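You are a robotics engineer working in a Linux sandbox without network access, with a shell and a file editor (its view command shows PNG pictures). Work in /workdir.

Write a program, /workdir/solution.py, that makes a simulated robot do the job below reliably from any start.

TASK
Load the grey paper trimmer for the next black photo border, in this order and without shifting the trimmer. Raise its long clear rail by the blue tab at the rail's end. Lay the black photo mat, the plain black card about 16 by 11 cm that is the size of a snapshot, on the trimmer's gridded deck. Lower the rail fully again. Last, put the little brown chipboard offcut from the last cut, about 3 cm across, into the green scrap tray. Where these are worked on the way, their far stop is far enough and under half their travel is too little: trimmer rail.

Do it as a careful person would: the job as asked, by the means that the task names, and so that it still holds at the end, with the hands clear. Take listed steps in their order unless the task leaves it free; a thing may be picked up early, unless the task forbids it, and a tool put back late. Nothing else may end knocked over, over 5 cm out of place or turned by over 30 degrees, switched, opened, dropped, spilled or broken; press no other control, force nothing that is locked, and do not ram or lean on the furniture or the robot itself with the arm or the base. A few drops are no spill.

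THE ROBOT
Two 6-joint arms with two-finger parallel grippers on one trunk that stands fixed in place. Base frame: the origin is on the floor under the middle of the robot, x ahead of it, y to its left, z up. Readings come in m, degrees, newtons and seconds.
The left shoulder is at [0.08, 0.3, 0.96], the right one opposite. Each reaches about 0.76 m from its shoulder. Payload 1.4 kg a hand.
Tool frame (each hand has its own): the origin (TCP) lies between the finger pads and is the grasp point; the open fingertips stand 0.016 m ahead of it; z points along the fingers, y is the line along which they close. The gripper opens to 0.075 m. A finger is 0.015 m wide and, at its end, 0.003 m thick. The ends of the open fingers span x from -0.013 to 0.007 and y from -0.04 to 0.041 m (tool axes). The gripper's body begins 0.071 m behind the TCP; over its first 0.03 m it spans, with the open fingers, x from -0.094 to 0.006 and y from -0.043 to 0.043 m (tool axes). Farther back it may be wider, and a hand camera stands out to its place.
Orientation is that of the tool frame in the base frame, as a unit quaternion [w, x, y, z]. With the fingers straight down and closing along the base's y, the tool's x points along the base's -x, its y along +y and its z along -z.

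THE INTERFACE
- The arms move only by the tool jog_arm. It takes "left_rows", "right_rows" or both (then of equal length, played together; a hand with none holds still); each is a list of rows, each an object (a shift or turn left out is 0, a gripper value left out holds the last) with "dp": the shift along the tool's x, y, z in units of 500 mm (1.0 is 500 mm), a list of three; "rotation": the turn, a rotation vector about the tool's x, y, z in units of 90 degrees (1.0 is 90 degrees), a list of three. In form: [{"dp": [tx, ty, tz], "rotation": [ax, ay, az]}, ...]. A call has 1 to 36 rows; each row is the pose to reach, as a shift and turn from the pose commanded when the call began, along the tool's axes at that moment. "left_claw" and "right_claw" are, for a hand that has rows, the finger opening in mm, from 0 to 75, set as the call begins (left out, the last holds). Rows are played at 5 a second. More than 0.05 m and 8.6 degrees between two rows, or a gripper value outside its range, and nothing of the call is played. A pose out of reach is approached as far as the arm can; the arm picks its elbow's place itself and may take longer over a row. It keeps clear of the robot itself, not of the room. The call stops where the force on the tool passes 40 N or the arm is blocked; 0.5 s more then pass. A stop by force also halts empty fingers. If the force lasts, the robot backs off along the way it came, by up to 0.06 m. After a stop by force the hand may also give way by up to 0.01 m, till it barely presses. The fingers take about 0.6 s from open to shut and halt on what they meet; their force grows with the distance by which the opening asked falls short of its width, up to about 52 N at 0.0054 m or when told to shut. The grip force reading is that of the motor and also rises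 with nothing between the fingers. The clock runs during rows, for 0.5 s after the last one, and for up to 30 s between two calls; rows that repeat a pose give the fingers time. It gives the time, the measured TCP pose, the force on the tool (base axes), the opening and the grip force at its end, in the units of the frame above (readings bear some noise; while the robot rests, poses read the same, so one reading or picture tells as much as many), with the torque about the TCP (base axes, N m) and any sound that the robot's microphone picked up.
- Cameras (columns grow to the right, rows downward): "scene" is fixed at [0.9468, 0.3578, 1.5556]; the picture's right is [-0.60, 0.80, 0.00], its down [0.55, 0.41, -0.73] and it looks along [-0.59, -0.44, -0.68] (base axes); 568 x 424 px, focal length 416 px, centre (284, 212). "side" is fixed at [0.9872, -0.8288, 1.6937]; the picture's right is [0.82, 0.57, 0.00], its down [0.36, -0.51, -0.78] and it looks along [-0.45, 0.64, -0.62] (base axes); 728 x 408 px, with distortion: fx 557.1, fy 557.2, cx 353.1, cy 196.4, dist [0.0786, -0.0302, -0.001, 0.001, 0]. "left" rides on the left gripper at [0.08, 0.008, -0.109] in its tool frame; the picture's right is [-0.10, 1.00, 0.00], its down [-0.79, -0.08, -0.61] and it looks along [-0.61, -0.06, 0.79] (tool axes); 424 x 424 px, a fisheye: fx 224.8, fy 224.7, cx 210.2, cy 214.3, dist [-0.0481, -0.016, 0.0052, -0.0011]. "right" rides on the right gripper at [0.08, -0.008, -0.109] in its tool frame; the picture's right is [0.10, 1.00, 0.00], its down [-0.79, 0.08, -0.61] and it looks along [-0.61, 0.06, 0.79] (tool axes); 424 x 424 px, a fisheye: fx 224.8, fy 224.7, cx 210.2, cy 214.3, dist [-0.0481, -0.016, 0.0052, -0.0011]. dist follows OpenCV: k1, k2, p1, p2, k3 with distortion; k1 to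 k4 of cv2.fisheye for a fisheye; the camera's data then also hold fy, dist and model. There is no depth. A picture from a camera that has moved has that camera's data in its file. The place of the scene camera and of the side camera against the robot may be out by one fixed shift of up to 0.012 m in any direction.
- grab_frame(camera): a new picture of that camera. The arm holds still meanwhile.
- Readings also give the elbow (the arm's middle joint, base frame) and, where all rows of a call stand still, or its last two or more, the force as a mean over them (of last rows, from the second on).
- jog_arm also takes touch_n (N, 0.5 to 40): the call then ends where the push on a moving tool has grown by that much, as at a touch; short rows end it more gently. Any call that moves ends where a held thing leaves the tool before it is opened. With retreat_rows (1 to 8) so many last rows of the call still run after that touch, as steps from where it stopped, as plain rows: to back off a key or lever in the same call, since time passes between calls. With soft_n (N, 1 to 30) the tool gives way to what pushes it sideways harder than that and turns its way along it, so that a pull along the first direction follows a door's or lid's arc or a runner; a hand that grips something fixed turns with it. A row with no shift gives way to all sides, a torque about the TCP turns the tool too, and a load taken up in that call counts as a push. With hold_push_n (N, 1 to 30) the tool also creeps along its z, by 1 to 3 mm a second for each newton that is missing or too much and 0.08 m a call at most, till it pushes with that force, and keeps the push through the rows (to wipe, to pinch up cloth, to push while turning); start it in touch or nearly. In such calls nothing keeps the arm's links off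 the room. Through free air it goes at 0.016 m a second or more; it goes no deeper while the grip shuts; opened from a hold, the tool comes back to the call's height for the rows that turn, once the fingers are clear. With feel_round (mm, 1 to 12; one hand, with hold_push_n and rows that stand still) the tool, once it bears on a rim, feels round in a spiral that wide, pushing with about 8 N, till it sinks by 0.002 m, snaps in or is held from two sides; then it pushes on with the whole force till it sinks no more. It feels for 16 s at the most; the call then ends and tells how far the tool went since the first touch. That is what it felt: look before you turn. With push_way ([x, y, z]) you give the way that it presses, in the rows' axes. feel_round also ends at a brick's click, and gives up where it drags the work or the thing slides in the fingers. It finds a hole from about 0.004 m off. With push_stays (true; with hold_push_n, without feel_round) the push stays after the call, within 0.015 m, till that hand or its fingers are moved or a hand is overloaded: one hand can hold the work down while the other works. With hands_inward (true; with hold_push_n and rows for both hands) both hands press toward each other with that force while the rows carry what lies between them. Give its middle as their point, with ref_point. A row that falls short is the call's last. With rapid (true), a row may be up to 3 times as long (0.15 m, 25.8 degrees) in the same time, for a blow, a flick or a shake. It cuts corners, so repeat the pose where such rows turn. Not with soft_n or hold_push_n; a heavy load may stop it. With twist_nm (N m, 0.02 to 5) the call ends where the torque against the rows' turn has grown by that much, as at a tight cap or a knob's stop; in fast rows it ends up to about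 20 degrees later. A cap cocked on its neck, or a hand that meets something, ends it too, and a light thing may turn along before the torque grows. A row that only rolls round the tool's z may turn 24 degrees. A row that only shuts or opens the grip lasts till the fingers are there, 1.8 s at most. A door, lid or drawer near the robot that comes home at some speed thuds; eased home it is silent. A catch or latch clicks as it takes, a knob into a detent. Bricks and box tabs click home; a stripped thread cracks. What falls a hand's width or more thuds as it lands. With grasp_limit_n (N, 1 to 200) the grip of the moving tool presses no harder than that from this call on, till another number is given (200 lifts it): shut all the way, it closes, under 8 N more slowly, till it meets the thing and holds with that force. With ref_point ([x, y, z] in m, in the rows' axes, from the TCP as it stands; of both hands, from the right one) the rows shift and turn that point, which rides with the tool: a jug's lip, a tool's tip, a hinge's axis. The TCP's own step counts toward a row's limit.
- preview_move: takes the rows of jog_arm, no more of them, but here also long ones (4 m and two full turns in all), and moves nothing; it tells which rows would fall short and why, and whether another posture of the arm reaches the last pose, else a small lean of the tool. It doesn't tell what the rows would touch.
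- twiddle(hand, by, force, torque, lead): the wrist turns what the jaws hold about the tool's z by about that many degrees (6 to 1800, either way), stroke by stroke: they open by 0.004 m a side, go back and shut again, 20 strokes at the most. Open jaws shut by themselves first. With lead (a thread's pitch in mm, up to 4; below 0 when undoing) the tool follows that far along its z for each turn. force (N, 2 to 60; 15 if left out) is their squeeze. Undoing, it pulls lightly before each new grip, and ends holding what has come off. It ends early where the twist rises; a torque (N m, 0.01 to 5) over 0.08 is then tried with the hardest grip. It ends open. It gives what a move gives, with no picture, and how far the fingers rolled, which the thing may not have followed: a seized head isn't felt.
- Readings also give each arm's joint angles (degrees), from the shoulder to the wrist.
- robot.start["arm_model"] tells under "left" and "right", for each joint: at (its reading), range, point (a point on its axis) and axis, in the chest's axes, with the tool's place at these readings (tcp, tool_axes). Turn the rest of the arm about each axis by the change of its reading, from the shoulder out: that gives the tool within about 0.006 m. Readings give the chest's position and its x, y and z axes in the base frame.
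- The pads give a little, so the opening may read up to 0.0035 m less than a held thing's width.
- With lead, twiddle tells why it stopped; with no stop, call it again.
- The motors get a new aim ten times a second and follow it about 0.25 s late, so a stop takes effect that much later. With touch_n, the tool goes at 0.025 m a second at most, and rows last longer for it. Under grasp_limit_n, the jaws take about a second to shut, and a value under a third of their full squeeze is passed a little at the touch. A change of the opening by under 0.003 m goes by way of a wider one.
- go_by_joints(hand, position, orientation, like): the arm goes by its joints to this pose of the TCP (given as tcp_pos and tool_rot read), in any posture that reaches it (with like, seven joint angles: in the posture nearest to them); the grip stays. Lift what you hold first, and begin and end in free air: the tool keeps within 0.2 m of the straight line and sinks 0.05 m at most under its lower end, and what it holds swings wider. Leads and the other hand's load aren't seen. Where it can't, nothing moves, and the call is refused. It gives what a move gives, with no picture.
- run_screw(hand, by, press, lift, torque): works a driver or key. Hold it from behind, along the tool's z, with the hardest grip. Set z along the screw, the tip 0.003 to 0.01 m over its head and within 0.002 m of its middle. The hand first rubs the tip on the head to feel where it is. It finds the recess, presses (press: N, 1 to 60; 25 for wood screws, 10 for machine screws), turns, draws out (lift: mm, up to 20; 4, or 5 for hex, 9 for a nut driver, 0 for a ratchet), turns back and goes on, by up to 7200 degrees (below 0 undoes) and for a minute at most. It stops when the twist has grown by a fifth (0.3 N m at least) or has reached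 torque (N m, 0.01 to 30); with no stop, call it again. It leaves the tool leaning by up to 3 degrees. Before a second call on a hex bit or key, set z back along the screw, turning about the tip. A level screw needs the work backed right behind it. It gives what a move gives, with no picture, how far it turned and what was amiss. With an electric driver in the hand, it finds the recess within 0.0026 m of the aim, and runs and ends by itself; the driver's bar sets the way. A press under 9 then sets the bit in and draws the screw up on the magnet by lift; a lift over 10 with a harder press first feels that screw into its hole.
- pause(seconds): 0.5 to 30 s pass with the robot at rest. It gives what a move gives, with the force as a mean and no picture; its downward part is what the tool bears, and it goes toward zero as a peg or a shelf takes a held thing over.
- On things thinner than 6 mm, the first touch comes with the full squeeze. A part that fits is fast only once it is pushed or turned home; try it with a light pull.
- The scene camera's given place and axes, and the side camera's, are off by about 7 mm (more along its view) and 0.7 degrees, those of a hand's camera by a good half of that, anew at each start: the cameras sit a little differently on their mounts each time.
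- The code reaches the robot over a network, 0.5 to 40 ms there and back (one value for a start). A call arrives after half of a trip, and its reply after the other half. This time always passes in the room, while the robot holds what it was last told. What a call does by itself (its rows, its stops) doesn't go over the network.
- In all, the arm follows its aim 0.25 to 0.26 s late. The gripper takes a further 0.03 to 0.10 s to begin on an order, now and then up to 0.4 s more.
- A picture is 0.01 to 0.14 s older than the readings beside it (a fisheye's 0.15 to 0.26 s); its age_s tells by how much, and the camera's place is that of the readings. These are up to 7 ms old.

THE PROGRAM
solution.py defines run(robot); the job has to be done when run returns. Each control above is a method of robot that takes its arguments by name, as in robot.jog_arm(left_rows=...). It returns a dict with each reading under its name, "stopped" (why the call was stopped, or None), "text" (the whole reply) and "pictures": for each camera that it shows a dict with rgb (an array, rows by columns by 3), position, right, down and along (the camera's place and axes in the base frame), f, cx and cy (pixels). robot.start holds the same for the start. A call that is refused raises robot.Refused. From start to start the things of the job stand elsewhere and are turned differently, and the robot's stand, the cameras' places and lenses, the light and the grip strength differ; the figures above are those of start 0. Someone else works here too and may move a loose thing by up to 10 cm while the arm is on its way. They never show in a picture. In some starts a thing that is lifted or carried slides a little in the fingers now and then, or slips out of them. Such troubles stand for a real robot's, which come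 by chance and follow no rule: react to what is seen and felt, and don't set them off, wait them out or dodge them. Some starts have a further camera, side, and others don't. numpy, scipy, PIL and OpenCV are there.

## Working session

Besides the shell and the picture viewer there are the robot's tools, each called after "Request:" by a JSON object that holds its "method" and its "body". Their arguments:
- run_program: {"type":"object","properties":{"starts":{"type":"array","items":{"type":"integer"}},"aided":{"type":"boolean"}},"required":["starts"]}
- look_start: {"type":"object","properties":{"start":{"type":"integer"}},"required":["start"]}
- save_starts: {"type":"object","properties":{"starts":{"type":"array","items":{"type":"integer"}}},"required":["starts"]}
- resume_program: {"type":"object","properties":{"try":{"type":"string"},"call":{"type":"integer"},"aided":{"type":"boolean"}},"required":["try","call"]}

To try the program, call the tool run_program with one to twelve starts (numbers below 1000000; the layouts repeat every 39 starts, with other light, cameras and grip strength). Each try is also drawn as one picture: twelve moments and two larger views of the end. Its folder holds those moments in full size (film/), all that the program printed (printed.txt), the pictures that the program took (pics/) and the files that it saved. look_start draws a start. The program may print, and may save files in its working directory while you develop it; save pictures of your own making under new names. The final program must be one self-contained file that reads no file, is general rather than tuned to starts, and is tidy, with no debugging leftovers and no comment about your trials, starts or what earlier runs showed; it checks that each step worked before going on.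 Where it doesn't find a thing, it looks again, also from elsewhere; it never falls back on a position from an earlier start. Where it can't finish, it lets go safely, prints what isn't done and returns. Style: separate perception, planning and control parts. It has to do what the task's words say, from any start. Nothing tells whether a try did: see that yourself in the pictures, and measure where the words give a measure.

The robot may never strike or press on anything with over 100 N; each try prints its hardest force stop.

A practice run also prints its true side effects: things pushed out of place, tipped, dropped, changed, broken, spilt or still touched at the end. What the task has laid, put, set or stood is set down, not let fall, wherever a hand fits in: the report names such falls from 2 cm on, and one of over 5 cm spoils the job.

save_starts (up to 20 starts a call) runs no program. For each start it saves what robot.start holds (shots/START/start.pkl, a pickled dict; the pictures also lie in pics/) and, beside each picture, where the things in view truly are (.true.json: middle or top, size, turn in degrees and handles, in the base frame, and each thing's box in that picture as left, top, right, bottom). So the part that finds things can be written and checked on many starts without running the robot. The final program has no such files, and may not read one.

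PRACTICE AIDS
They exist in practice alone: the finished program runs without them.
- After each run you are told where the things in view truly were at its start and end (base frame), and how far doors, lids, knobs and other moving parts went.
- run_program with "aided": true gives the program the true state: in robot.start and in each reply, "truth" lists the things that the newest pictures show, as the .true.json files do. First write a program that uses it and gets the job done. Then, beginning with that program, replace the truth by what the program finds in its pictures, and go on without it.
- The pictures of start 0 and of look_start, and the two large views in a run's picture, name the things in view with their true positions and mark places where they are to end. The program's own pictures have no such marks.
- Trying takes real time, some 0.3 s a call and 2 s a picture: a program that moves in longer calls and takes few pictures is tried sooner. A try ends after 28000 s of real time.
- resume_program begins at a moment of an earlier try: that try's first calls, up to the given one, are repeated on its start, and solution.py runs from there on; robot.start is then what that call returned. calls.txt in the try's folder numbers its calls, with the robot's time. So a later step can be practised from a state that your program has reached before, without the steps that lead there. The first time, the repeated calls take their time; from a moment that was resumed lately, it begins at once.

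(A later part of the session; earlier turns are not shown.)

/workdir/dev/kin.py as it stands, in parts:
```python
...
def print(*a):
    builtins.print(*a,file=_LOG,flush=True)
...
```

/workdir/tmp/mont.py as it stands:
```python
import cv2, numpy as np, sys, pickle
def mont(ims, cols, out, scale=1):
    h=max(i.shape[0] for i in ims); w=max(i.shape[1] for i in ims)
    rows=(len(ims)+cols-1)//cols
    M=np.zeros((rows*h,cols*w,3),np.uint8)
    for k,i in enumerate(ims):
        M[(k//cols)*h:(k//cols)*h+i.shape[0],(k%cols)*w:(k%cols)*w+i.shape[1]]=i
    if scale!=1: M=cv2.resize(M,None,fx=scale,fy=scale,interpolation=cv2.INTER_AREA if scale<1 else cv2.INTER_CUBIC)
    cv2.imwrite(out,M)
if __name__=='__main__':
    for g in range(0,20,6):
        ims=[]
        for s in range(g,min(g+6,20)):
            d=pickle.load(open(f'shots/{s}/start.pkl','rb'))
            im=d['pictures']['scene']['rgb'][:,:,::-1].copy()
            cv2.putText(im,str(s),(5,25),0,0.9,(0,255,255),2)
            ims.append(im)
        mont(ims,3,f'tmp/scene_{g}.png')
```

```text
truly, at the start (base frame, m): trimmer rail middle [0.595, -0.072, 0.774], turned to -0.0 degrees (shut 0.0, open 100.0); black photo mat middle [0.417, 0.163, 0.762], its own corners [[0.323, 0.183, 0.76], [0.432, 0.067, 0.76], [0.512, 0.142, 0.76], [0.403, 0.258, 0.76]], 100% lying open; trimmer deck top [0.563, -0.026, 0.771], turned -45.0 degrees; chipboard offcut middle [0.481, 0.258, 0.761], turned 14.0 degrees; green scrap tray middle [0.551, 0.353, 0.775], turned 34.0 degrees; beach snapshot middle [0.283, 0.325, 0.762], its own corners [[0.192, 0.337, 0.76], [0.307, 0.237, 0.76], [0.374, 0.314, 0.76], [0.259, 0.414, 0.761]], 100% lying open; hills snapshot middle [0.428, 0.428, 0.762], its own corners [[0.339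, 0.45, 0.76], [0.441, 0.337, 0.76], [0.516, 0.405, 0.76], [0.415, 0.518, 0.76]], 100% lying open; rubber brayer middle [0.388, 0.566, 0.772], turned -42.0 degrees; swing-out ruler middle [0.496, 0.062, 0.768], turned to 0.0 degrees (shut 0.0, open 90.0); journal card middle [0.513, 0.562, 0.761], its own corners [[0.45, 0.55, 0.76], [0.506, 0.499, 0.76], [0.575, 0.575, 0.76], [0.519, 0.625, 0.76]], 100% lying open; narrow black mat middle [0.597, 0.548, 0.761], its own corners [[0.515, 0.481, 0.76], [0.536, 0.461, 0.76], [0.68, 0.615, 0.76], [0.659, 0.635, 0.76]], 100% lying open; rubber roller middle [0.438, 0.622, 0.776], turned to -0.1 degrees (shut 0.0, open 360.0); paper trimmer middle [0.563, -0.02, 0.77], turned -45.0 degrees; fern card middle [0.72, 0.296, 0.763], its own corners [[0.671, 0.256, 0.76], [0.744, 0.236, 0.763], [0.77, 0.335, 0.762], [0.697, 0.355, 0.76]], 100% lying open; width stop middle [0.689, 0.081, 0.779], slid to 0.0 (shut 0.0, open 0.09); black feather die-cut middle [0.793, 0.298, 0.763], turned -25.0 degrees
truly, at the end (base frame, m): trimmer rail middle [0.595, -0.072, 0.774], turned to 0.1 degrees (shut 0.0, open 100.0); black photo mat middle [0.565, -0.027, 0.772], its own corners [[0.579, 0.069, 0.773], [0.47, -0.048, 0.769], [0.551, -0.123, 0.77], [0.66, -0.006, 0.774]], 100% lying open; trimmer deck top [0.564, -0.026, 0.771], turned -45.0 degrees; chipboard offcut middle [0.545, 0.351, 0.765], turned 25.0 degrees; green scrap tray middle [0.551, 0.353, 0.775], turned 34.0 degrees; rubber brayer middle [0.388, 0.566, 0.772], turned -42.0 degrees; rubber roller middle [0.438, 0.622, 0.776], turned to -0.1 degrees (shut 0.0, open 360.0); hills snapshot middle [0.428, 0.428, 0.762], its own corners [[0.339, 0.45, 0.76], [0.441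, 0.337, 0.76], [0.516, 0.405, 0.76], [0.415, 0.518, 0.76]], 100% lying open; beach snapshot middle [0.283, 0.325, 0.762], its own corners [[0.192, 0.337, 0.76], [0.307, 0.237, 0.76], [0.374, 0.314, 0.76], [0.259, 0.414, 0.761]], 100% lying open; journal card middle [0.513, 0.562, 0.761], its own corners [[0.45, 0.55, 0.76], [0.506, 0.499, 0.76], [0.575, 0.575, 0.76], [0.519, 0.625, 0.76]], 100% lying open
truly, parts that move: trimmer rail turns from 0 (shut) to 100 (open) degrees: -0 at the start, -0 to 99.6 on the way, 0.1 at the end; swing-out ruler turns from 0 (shut) to 90 (open) degrees: 0 at the start, 0 to 0 on the way, 0 at the end; rubber roller turns from 0 (shut) to 360 (open) degrees: -0.1 at the start, -0.1 to -0.1 on the way, -0.1 at the end; width stop slides from 0 (shut) to 90 (open) mm: 0 at the start, 0 to 0 on the way, 0 at the end

start 24796: the program ran to its end; ended at 315 s after 127 calls; force stops 0; side effects: none; picture: runs/065_start24796/film.png
truly, at the start (base frame, m): trimmer rail middle [0.595, -0.072, 0.774], turned to -0.0 degrees (shut 0.0, open 100.0); black photo mat middle [0.417, 0.163, 0.762], its own corners [[0.323, 0.183, 0.76], [0.432, 0.067, 0.76], [0.512, 0.142, 0.76], [0.403, 0.258, 0.76]], 100% lying open; trimmer deck top [0.563, -0.026, 0.771], turned -45.0 degrees; chipboard offcut middle [0.587, 0.274, 0.761], turned -160.0 degrees; green scrap tray middle [0.622, 0.402, 0.775], turned -27.0 degrees; beach snapshot middle [0.283, 0.325, 0.762], its own corners [[0.192, 0.337, 0.76], [0.307, 0.237, 0.76], [0.374, 0.314, 0.76], [0.259, 0.414, 0.761]], 100% lying open; hills snapshot middle [0.428, 0.428, 0.762], its own corners [[0.339, 0.45, 0.76], [0.441, 0.337, 0.76], [0.516, 0.405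, 0.76], [0.415, 0.518, 0.76]], 100% lying open; rubber brayer middle [0.388, 0.566, 0.772], turned -42.0 degrees; swing-out ruler middle [0.496, 0.062, 0.768], turned to 0.0 degrees (shut 0.0, open 90.0); journal card middle [0.513, 0.562, 0.761], its own corners [[0.45, 0.55, 0.76], [0.506, 0.499, 0.76], [0.575, 0.575, 0.76], [0.519, 0.625, 0.76]], 100% lying open; paper trimmer middle [0.563, -0.02, 0.77], turned -45.0 degrees; narrow black mat middle [0.597, 0.548, 0.761], its own corners [[0.515, 0.481, 0.76], [0.536, 0.461, 0.76], [0.68, 0.615, 0.76], [0.659, 0.635, 0.76]], 100% lying open; fern card middle [0.72, 0.296, 0.763], its own corners [[0.671, 0.256, 0.76], [0.744, 0.236, 0.763], [0.77, 0.335, 0.762], [0.697, 0.355, 0.76]], 100% lying open; rubber roller middle [0.438, 0.622, 0.776], turned to -0.1 degrees (shut 0.0, open 360.0); width stop middle [0.689, 0.081, 0.779], slid to 0.0 (shut 0.0, open 0.09); black feather die-cut middle [0.793, 0.298, 0.763], turned -25.0 degrees
truly, at the end (base frame, m): trimmer rail middle [0.596, -0.073, 0.774], turned to 0.1 degrees (shut 0.0, open 100.0); black photo mat middle [0.565, -0.027, 0.772], its own corners [[0.579, 0.069, 0.773], [0.471, -0.049, 0.769], [0.551, -0.123, 0.77], [0.66, -0.005, 0.774]], 100% lying open; trimmer deck top [0.564, -0.026, 0.771], turned -45.0 degrees; chipboard offcut middle [0.621, 0.4, 0.765], turned -147.0 degrees; green scrap tray middle [0.622, 0.402, 0.775], turned -27.0 degrees; rubber brayer middle [0.388, 0.566, 0.772], turned -42.0 degrees; rubber roller middle [0.438, 0.622, 0.776], turned to -0.1 degrees (shut 0.0, open 360.0); hills snapshot middle [0.428, 0.428, 0.762], its own corners [[0.339, 0.45, 0.76], [0.441, 0.337, 0.76], [0.516, 0.405, 0.76], [0.415, 0.518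, 0.76]], 100% lying open; beach snapshot middle [0.283, 0.325, 0.762], its own corners [[0.192, 0.337, 0.76], [0.307, 0.237, 0.76], [0.374, 0.314, 0.76], [0.259, 0.414, 0.761]], 100% lying open; journal card middle [0.513, 0.562, 0.761], its own corners [[0.45, 0.55, 0.76], [0.506, 0.499, 0.76], [0.575, 0.575, 0.76], [0.519, 0.625, 0.76]], 100% lying open
truly, parts that move: trimmer rail turns from 0 (shut) to 100 (open) degrees: -0 at the start, -0 to 99.2 on the way, 0.1 at the end; swing-out ruler turns from 0 (shut) to 90 (open) degrees: 0 at the start, 0 to 0 on the way, 0 at the end; rubber roller turns from 0 (shut) to 360 (open) degrees: -0.1 at the start, -0.1 to -0.1 on the way, -0.1 at the end; width stop slides from 0 (shut) to 90 (open) mm: 0 at the start, 0 to 0 on the way, 0 at the end; embosser lever turns from -9 (shut) to 0 (open) degrees: -9 at the start, -9 to -9 on the way, -9 at the end

start 24992: the program ran to its end; ended at 336 s after 131 calls; force stops 0; side effects: none; picture: runs/065_start24992/film.png
truly, at the start (base frame, m): trimmer rail middle [0.56, -0.108, 0.774], turned to -0.0 degrees (shut 0.0, open 100.0); black photo mat middle [0.382, 0.127, 0.762], its own corners [[0.287, 0.148, 0.76], [0.396, 0.031, 0.76], [0.477, 0.106, 0.76], [0.368, 0.223, 0.76]], 100% lying open; trimmer deck top [0.528, -0.061, 0.771], turned -45.0 degrees; chipboard offcut middle [0.483, 0.17, 0.761], turned -113.0 degrees; green scrap tray middle [0.511, 0.291, 0.775], turned -148.0 degrees; hills snapshot middle [0.392, 0.392, 0.762], its own corners [[0.304, 0.415, 0.76], [0.405, 0.302, 0.76], [0.481, 0.37, 0.76], [0.38, 0.483, 0.76]], 100% lying open; beach snapshot middle [0.247, 0.29, 0.762], its own corners [[0.157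, 0.301, 0.76], [0.271, 0.202, 0.76], [0.338, 0.279, 0.76], [0.224, 0.378, 0.761]], 100% lying open; rubber brayer middle [0.353, 0.531, 0.772], turned -42.0 degrees; journal card middle [0.477, 0.527, 0.761], its own corners [[0.415, 0.515, 0.76], [0.471, 0.464, 0.76], [0.54, 0.539, 0.76], [0.483, 0.59, 0.76]], 100% lying open; narrow black mat middle [0.562, 0.513, 0.761], its own corners [[0.48, 0.446, 0.76], [0.501, 0.426, 0.76], [0.644, 0.579, 0.76], [0.623, 0.599, 0.76]], 100% lying open; paper trimmer middle [0.528, -0.055, 0.77], turned -45.0 degrees; rubber roller middle [0.403, 0.587, 0.776], turned to -0.1 degrees (shut 0.0, open 360.0); swing-out ruler middle [0.461, 0.027, 0.768], turned to 0.0 degrees (shut 0.0, open 90.0); fern card middle [0.685, 0.26, 0.763], its own corners [[0.635, 0.221, 0.76], [0.708, 0.201, 0.763], [0.735, 0.3, 0.762], [0.662, 0.319, 0.76]], 100% lying open; width stop middle [0.654, 0.046, 0.779], slid to 0.0 (shut 0.0, open 0.09); black feather die-cut middle [0.758, 0.263, 0.763], turned -25.0 degrees
truly, at the end (base frame, m): trimmer rail middle [0.56, -0.108, 0.774], turned to 0.1 degrees (shut 0.0, open 100.0); black photo mat middle [0.525, -0.062, 0.772], its own corners [[0.536, 0.035, 0.773], [0.432, -0.086, 0.771], [0.515, -0.158, 0.77], [0.619, -0.037, 0.774]], 100% lying open; trimmer deck top [0.528, -0.062, 0.771], turned -45.0 degrees; chipboard offcut middle [0.553, 0.32, 0.765], turned -93.0 degrees; green scrap tray middle [0.556, 0.319, 0.775], turned -148.0 degrees; rubber brayer middle [0.353, 0.531, 0.772], turned -42.0 degrees; rubber roller middle [0.403, 0.587, 0.776], turned to -0.1 degrees (shut 0.0, open 360.0); hills snapshot middle [0.392, 0.392, 0.762], its own corners [[0.304, 0.415, 0.76],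 [0.405, 0.302, 0.76], [0.481, 0.37, 0.76], [0.38, 0.483, 0.76]], 100% lying open; beach snapshot middle [0.247, 0.29, 0.762], its own corners [[0.157, 0.301, 0.76], [0.271, 0.202, 0.76], [0.338, 0.279, 0.76], [0.224, 0.378, 0.761]], 100% lying open; journal card middle [0.477, 0.527, 0.761], its own corners [[0.415, 0.515, 0.76], [0.471, 0.464, 0.76], [0.54, 0.539, 0.76], [0.483, 0.59, 0.76]], 100% lying open
truly, parts that move: trimmer rail turns from 0 (shut) to 100 (open) degrees: -0 at the start, -0 to 99.3 on the way, 0.1 at the end; rubber roller turns from 0 (shut) to 360 (open) degrees: -0.1 at the start, -0.1 to -0.1 on the way, -0.1 at the end; swing-out ruler turns from 0 (shut) to 90 (open) degrees: 0 at the start, 0 to 0 on the way, 0 at the end; width stop slides from 0 (shut) to 90 (open) mm: 0 at the start, 0 to 0 on the way, 0 at the end

start 25170: the program ran to its end; ended at 399 s after 150 calls; force stops 0; side effects: none; picture: runs/065_start25170/film.png
truly, at the start (base frame, m): trimmer rail middle [0.472, 0.42, 0.774], turned to -0.0 degrees (shut 0.0, open 100.0); black photo mat middle [0.18, 0.46, 0.762], its own corners [[0.098, 0.408, 0.76], [0.258, 0.402, 0.76], [0.262, 0.512, 0.76], [0.102, 0.518, 0.76]], 100% lying open; trimmer deck top [0.417, 0.43, 0.771], turned 0.0 degrees; chipboard offcut middle [0.034, 0.555, 0.761], turned -35.0 degrees; green scrap tray middle [0.182, 0.654, 0.775], turned 174.0 degrees; fern card middle [0.3, 0.768, 0.763], its own corners [[0.293, 0.705, 0.76], [0.359, 0.743, 0.763], [0.308, 0.831, 0.762], [0.242, 0.793, 0.76]], 100% lying open; hills snapshot middle [0.0, 0.655, 0.762], its own corners [[-0.078, 0.608, 0.76], [0.073, 0.6, 0.76], [0.078, 0.702, 0.76], [-0.073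, 0.71, 0.76]], 100% lying open; swing-out ruler middle [0.307, 0.445, 0.768], turned to 0.0 degrees (shut 0.0, open 90.0); width stop middle [0.43, 0.595, 0.779], slid to 0.0 (shut 0.0, open 0.09); beach snapshot middle [-0.03, 0.48, 0.762], its own corners [[-0.102, 0.424, 0.76], [0.049, 0.434, 0.76], [0.042, 0.536, 0.76], [-0.109, 0.526, 0.761]], 100% lying open; narrow black mat middle [0.035, 0.86, 0.761], its own corners [[0.024, 0.755, 0.76], [0.053, 0.756, 0.76], [0.046, 0.965, 0.76], [0.017, 0.964, 0.76]], 100% lying open; black compass die-cut middle [0.367, 0.852, 0.763], turned -3.0 degrees; journal card middle [-0.035, 0.81, 0.761], its own corners [[-0.071, 0.757, 0.76], [0.005, 0.761, 0.76], [0.0, 0.863, 0.76], [-0.076, 0.859, 0.76]], 100% lying open; black wheel die-cut middle [0.354, 0.885, 0.763], turned 0.0 degrees; paper trimmer middle [0.412, 0.434, 0.77], turned 0.0 degrees; black arrow die-cut middle [0.341, 0.906, 0.763], turned 50.0 degrees
truly, at the end (base frame, m): trimmer rail middle [0.472, 0.42, 0.774], turned to 0.1 degrees (shut 0.0, open 100.0); black photo mat middle [0.421, 0.35, 0.77], its own corners [[0.501, 0.405, 0.771], [0.341, 0.405, 0.772], [0.342, 0.295, 0.768], [0.502, 0.296, 0.768]], 100% lying open; trimmer deck top [0.417, 0.43, 0.771], turned 0.0 degrees; chipboard offcut middle [0.181, 0.658, 0.765], turned -76.0 degrees; green scrap tray middle [0.182, 0.654, 0.775], turned 174.0 degrees; swing-out ruler middle [0.307, 0.445, 0.768], turned to 0.0 degrees (shut 0.0, open 90.0); width stop middle [0.43, 0.595, 0.779], slid to 0.0 (shut 0.0, open 0.09); paper trimmer middle [0.413, 0.434, 0.77], turned 0.0 degrees; fern card middle [0.3, 0.768, 0.763], its own corners [[0.293, 0.705, 0.76], [0.359, 0.743, 0.763], [0.308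, 0.831, 0.762], [0.242, 0.793, 0.76]], 100% lying open
truly, parts that move: trimmer rail turns from 0 (shut) to 100 (open) degrees: -0 at the start, -0 to 99.3 on the way, 0.1 at the end; swing-out ruler turns from 0 (shut) to 90 (open) degrees: 0 at the start, 0 to 0 on the way, 0 at the end; width stop slides from 0 (shut) to 90 (open) mm: 0 at the start, 0 to 0 on the way, 0 at the end; rubber roller turns from 0 (shut) to 360 (open) degrees: -0.1 at the start, -0.1 to -0.1 on the way, -0.1 at the end

start 25356: the program ran to its end; ended at 300 s after 127 calls; force stops 0; side effects: none; picture: runs/065_start25356/film.png
truly, at the start (base frame, m): trimmer rail middle [0.522, 0.37, 0.774], turned to -0.0 degrees (shut 0.0, open 100.0); black photo mat middle [0.23, 0.41, 0.762], its own corners [[0.148, 0.358, 0.76], [0.308, 0.352, 0.76], [0.312, 0.462, 0.76], [0.152, 0.468, 0.76]], 100% lying open; trimmer deck top [0.467, 0.38, 0.771], turned 0.0 degrees; chipboard offcut middle [0.146, 0.483, 0.761], turned 60.0 degrees; green scrap tray middle [0.202, 0.605, 0.775], turned -68.0 degrees; swing-out ruler middle [0.357, 0.395, 0.768], turned to 0.0 degrees (shut 0.0, open 90.0); paper trimmer middle [0.462, 0.384, 0.77], turned 0.0 degrees; width stop middle [0.48, 0.545, 0.779], slid to 0.0 (shut 0.0, open 0.09); beach snapshot middle [0.02, 0.43, 0.762], its own corners [[-0.052, 0.374, 0.76], [0.099, 0.384, 0.76], [0.092, 0.486, 0.76], [-0.059, 0.476, 0.761]], 100% lying open; fern card middle [0.35, 0.718, 0.763], its own corners [[0.343, 0.655, 0.76], [0.409, 0.693, 0.763], [0.358, 0.781, 0.762], [0.292, 0.743, 0.76]], 100% lying open; hooked white snippet middle [0.412, 0.735, 0.763], its own corners [[0.41, 0.73, 0.763],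 [0.412, 0.731, 0.763], [0.416, 0.739, 0.763], [0.411, 0.741, 0.763]], 100% lying open
truly, at the end (base frame, m): trimmer rail middle [0.522, 0.37, 0.774], turned to 0.1 degrees (shut 0.0, open 100.0); black photo mat middle [0.465, 0.38, 0.772], its own corners [[0.389, 0.32, 0.77], [0.548, 0.331, 0.77], [0.541, 0.441, 0.773], [0.382, 0.43, 0.773]], 100% lying open; trimmer deck top [0.467, 0.38, 0.771], turned 0.0 degrees; chipboard offcut middle [0.2, 0.606, 0.765], turned 61.0 degrees; green scrap tray middle [0.202, 0.605, 0.775], turned -68.0 degrees; swing-out ruler middle [0.357, 0.395, 0.768], turned to 0.0 degrees (shut 0.0, open 90.0); hills snapshot middle [0.05, 0.605, 0.762], its own corners [[-0.028, 0.558, 0.76], [0.123, 0.55, 0.76], [0.128, 0.652, 0.76], [-0.023, 0.66, 0.76]], 100% lying open; width stop middle [0.48, 0.545, 0.779], slid to 0.0 (shut 0.0, open 0.09); fern card middle [0.35, 0.718, 0.763], its own corners [[0.343, 0.655, 0.76], [0.409, 0.693, 0.763], [0.358, 0.781, 0.762], [0.292, 0.743, 0.76]], 100% lying open; beach snapshot middle [0.02, 0.43, 0.762], its own corners [[-0.052, 0.374, 0.76], [0.099, 0.384, 0.76], [0.092, 0.486, 0.76], [-0.059, 0.476, 0.761]], 100% lying open; paper trimmer middle [0.462, 0.384, 0.77], turned 0.0 degrees
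truly, parts that move: trimmer rail turns from 0 (shut) to 100 (open) degrees: -0 at the start, -0 to 99.6 on the way, 0.1 at the end; swing-out ruler turns from 0 (shut) to 90 (open) degrees: 0 at the start, 0 to 0 on the way, 0 at the end; width stop slides from 0 (shut) to 90 (open) mm: 0 at the start, 0 to 0 on the way, 0 at the end; rubber roller turns from 0 (shut) to 360 (open) degrees: -0.1 at the start, -0.1 to -0.1 on the way, -0.1 at the end

start 25555: the program ran to its end; ended at 329 s after 128 calls; force stops 0; side effects: none; picture: runs/065_start25555/film.png
truly, at the start (base frame, m): trimmer rail middle [0.595, -0.002, 0.774], turned to -0.0 degrees (shut 0.0, open 100.0); black photo mat middle [0.417, 0.233, 0.762], its own corners [[0.323, 0.254, 0.76], [0.432, 0.137, 0.76], [0.512, 0.212, 0.76], [0.403, 0.329, 0.76]], 100% lying open; trimmer deck top [0.563, 0.045, 0.771], turned -45.0 degrees; chipboard offcut middle [0.457, 0.356, 0.761], turned -125.0 degrees; green scrap tray middle [0.557, 0.451, 0.775], turned 46.0 degrees; beach snapshot middle [0.283, 0.396, 0.762], its own corners [[0.192, 0.407, 0.76], [0.307, 0.308, 0.76], [0.374, 0.385, 0.76], [0.259, 0.484, 0.761]], 100% lying open; swing-out ruler middle [0.496, 0.133, 0.768], turned to 0.0 degrees (shut 0.0, open 90.0); hills snapshot middle [0.428, 0.498, 0.762], its own corners [[0.339, 0.521, 0.76], [0.441, 0.408, 0.76], [0.516, 0.476, 0.76], [0.415, 0.589, 0.76]], 100% lying open; paper trimmer middle [0.563, 0.051, 0.77], turned -45.0 degrees; rubber brayer middle [0.388, 0.637, 0.772], turned -42.0 degrees; width stop middle [0.689, 0.152, 0.779], slid to 0.0 (shut 0.0, open 0.09); fern card middle [0.72, 0.366, 0.763], its own corners [[0.671,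 0.327, 0.76], [0.744, 0.307, 0.763], [0.77, 0.406, 0.762], [0.697, 0.425, 0.76]], 100% lying open; journal card middle [0.513, 0.633, 0.761], its own corners [[0.45, 0.621, 0.76], [0.506, 0.57, 0.76], [0.575, 0.645, 0.76], [0.519, 0.696, 0.76]], 100% lying open; narrow black mat middle [0.597, 0.619, 0.761], its own corners [[0.515, 0.552, 0.76], [0.536, 0.532, 0.76], [0.68, 0.686, 0.76], [0.659, 0.705, 0.76]], 100% lying open; rubber roller middle [0.438, 0.693, 0.776], turned to -0.1 degrees (shut 0.0, open 360.0); black feather die-cut middle [0.793, 0.369, 0.763], turned -25.0 degrees
truly, at the end (base frame, m): trimmer rail middle [0.596, -0.002, 0.774], turned to 0.1 degrees (shut 0.0, open 100.0); black photo mat middle [0.565, 0.042, 0.772], its own corners [[0.579, 0.138, 0.773], [0.471, 0.021, 0.769], [0.551, -0.054, 0.77], [0.66, 0.064, 0.774]], 100% lying open; trimmer deck top [0.564, 0.044, 0.771], turned -45.0 degrees; chipboard offcut middle [0.554, 0.456, 0.765], turned -116.0 degrees; green scrap tray middle [0.555, 0.452, 0.775], turned 46.0 degrees; rubber brayer middle [0.388, 0.637, 0.772], turned -42.0 degrees; beach snapshot middle [0.283, 0.396, 0.762], its own corners [[0.192, 0.407, 0.76], [0.307, 0.308, 0.76], [0.374, 0.385, 0.76], [0.259, 0.484, 0.761]], 100% lying open; hills snapshot middle [0.427, 0.499, 0.762], its own corners [[0.338, 0.521, 0.76], [0.44, 0.409, 0.76], [0.516, 0.477, 0.76], [0.413, 0.589, 0.76]], 100% lying open; rubber roller middle [0.438, 0.693, 0.776], turned to -0.1 degrees (shut 0.0, open 360.0)
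truly, parts that move: trimmer rail turns from 0 (shut) to 100 (open) degrees: -0 at the start, -0 to 99.5 on the way, 0.1 at the end; swing-out ruler turns from 0 (shut) to 90 (open) degrees: 0 at the start, 0 to 0 on the way, 0 at the end; width stop slides from 0 (shut) to 90 (open) mm: 0 at the start, 0 to 0 on the way, 0 at the end; rubber roller turns from 0 (shut) to 360 (open) degrees: -0.1 at the start, -0.1 to -0.1 on the way, -0.1 at the end
```

```bash
cd /workdir; cp solution.py tmp/solution_065.py; grep -c pause runs/065_*/calls.txt | sed 's/.*start//; s/.calls.txt//' | tr '\n' ' '; echo; for r in 24012 25170 24208 24992; do echo $r; awk '{printf "%s", ($4=="jog_arm"?"j":$4=="grab_frame"?"g":$4=="pause"?"P":"o"); if (NR%10==0) printf " "}' runs/065_start$r/calls.txt; echo; ls runs/065_start$r/pics | grep -E "(left|scene).png" | sed 's/.png//; s/_left/l/; s/_scene/s/' | tail -n +22 | tr '\n' ' '; echo; done
```

```text
23423:1 23620:1 23816:1 24012:3 24208:1 24404:1 24600:1 24796:1 24992:1 25170:2 25356:1 25555:1 
24012
ggooggjgjg jgjgjgjgjg jgggjjjgjj jjjjjjgjgg gjgjgjjjgj jjjgjjgjgj jjjjjPPjjj jgjgggjgjg jjjgjjjjgj jgjgjjjjjj Pjjjjjjjjg jgjgggjjjj jjjjjjgjgg gjgggjgjgj gjgjjjjjjj gggjjjjjgg gj
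074l 076l 092l 094l 095s 098l 101l 105l 111l 115l 117l 136l 138l 140l 141s 154l 157l 158s 161l 162s 165l 167l 169l 171l 180l 181s 188l 189s 
25170
ggooggjgjg jgjgjgjgjg jgggjjjgjj jjjjjjgjgg gjgjgjjjgg gjjjjgjjjg jgjjjjPjjj jjjjjgjgjg ggjjjjjjjj jjgjgggjjg ggjgjgjgjg jjjjjPjjjj gggjgjgjgj gjjjjjjjgg gjjjjjgggj 
073l 078l 081l 099l 101l 103l 104s 118l 120l 121s 125l 126s 129l 131l 133l 136l 148l 149s 152l 154l 156l 159l 168l 169s 176l 177s 
24208
ggooggjgjg jgjgjgjgjg jgggjjjgjj jjjjjjgjgg gjgjgjjjgj jjjgjjgjgj jjjjjPjjjj jjjjgjgjgg gjjjjjjjjj jgjgggjggg jgjgjgjgjj jjjjjgggjg ggjjjjjggg j
075l 077l 098l 100l 102l 103s 117l 120l 121s 124l 125s 128l 130l 132l 135l 144l 145s 148l 149s 156l 157s 
24992
ggooggjgjg jgjgjgjgjg jgggjjjgjj jjjjjjgjgg gjgjgjjjgj jjjgjjgjgj jjjjjPjjjj jjjjgjgjgg gjjjjjjjjj jgjgggjggg jgjgjgjgjj jjjjjgggjg ggjjjjjggg j
074l 076l 096l 098l 101l 102s 116l 119l 120s 123l 124s 127l 129l 131l 134l 143l 144s 147l 148s 155l 156s 
```

```bash
cd /workdir; python - <<'E'
import cv2,numpy as np,sys
sys.path.insert(0,'tmp')
from mont import mont
ims=[]
for r,ns in ((24012,['076_left','098_left','101_left']),(25170,['136_left','159_left']),(24208,['125_scene','145_scene']),(24992,['124_scene','144_scene']),(25170,['177_scene'])):
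    for n in ns:
        im=cv2.imread(f'runs/065_start{r}/pics/{n}.png'); im=(255*(im/255)**0.7).astype(np.uint8)
        im=im[20:340,52:372] if 'left' in n else im[90:410,200:520]
        im=cv2.resize(im,(280,280)); cv2.putText(im,f'{r} {n}',(3,14),0,0.5,(0,255,255),1); ims.append(im)
mont(ims,5,'tmp/a.png',1.0)
E
grep -nE "open\(|truth|pickle|print\(|TODO|debug" solution.py; python - <<'E'
import ast,re
s=open('/workdir/solution.py').read(); t=ast.parse(s)
names={n.name for n in ast.walk(t) if isinstance(n,(ast.FunctionDef,ast.ClassDef))}|set(re.findall(r'\b[A-Z][A-Z_]{2,}\b',s))
print('unused:',[n for n in names if len(re.findall(r'\b'+n+r'\b',s))<2 and not n.startswith('__')])
E
```

```text
1904:            print(f"Could not {step.name}: {error}.")
1905:            print("Not done:", "; ".join(undone.name for undone in STEPS[number:]))
unused: ['INTER_LINEAR', 'TCP', 'INTER_NEAREST', 'run']
```

View /workdir/tmp/a.png

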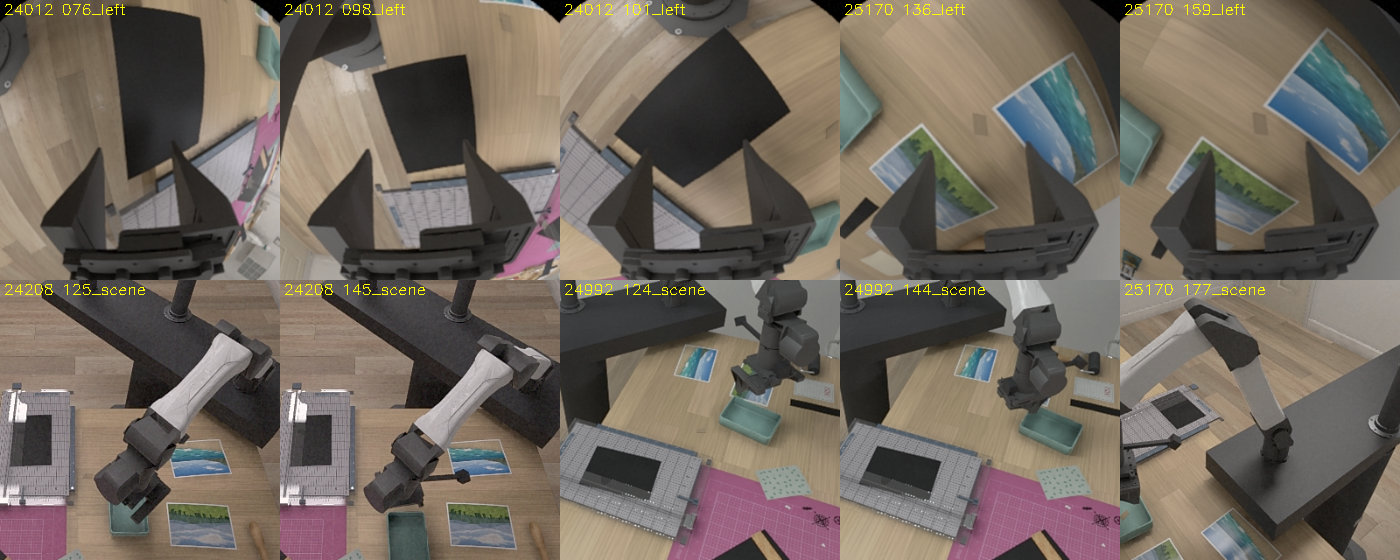

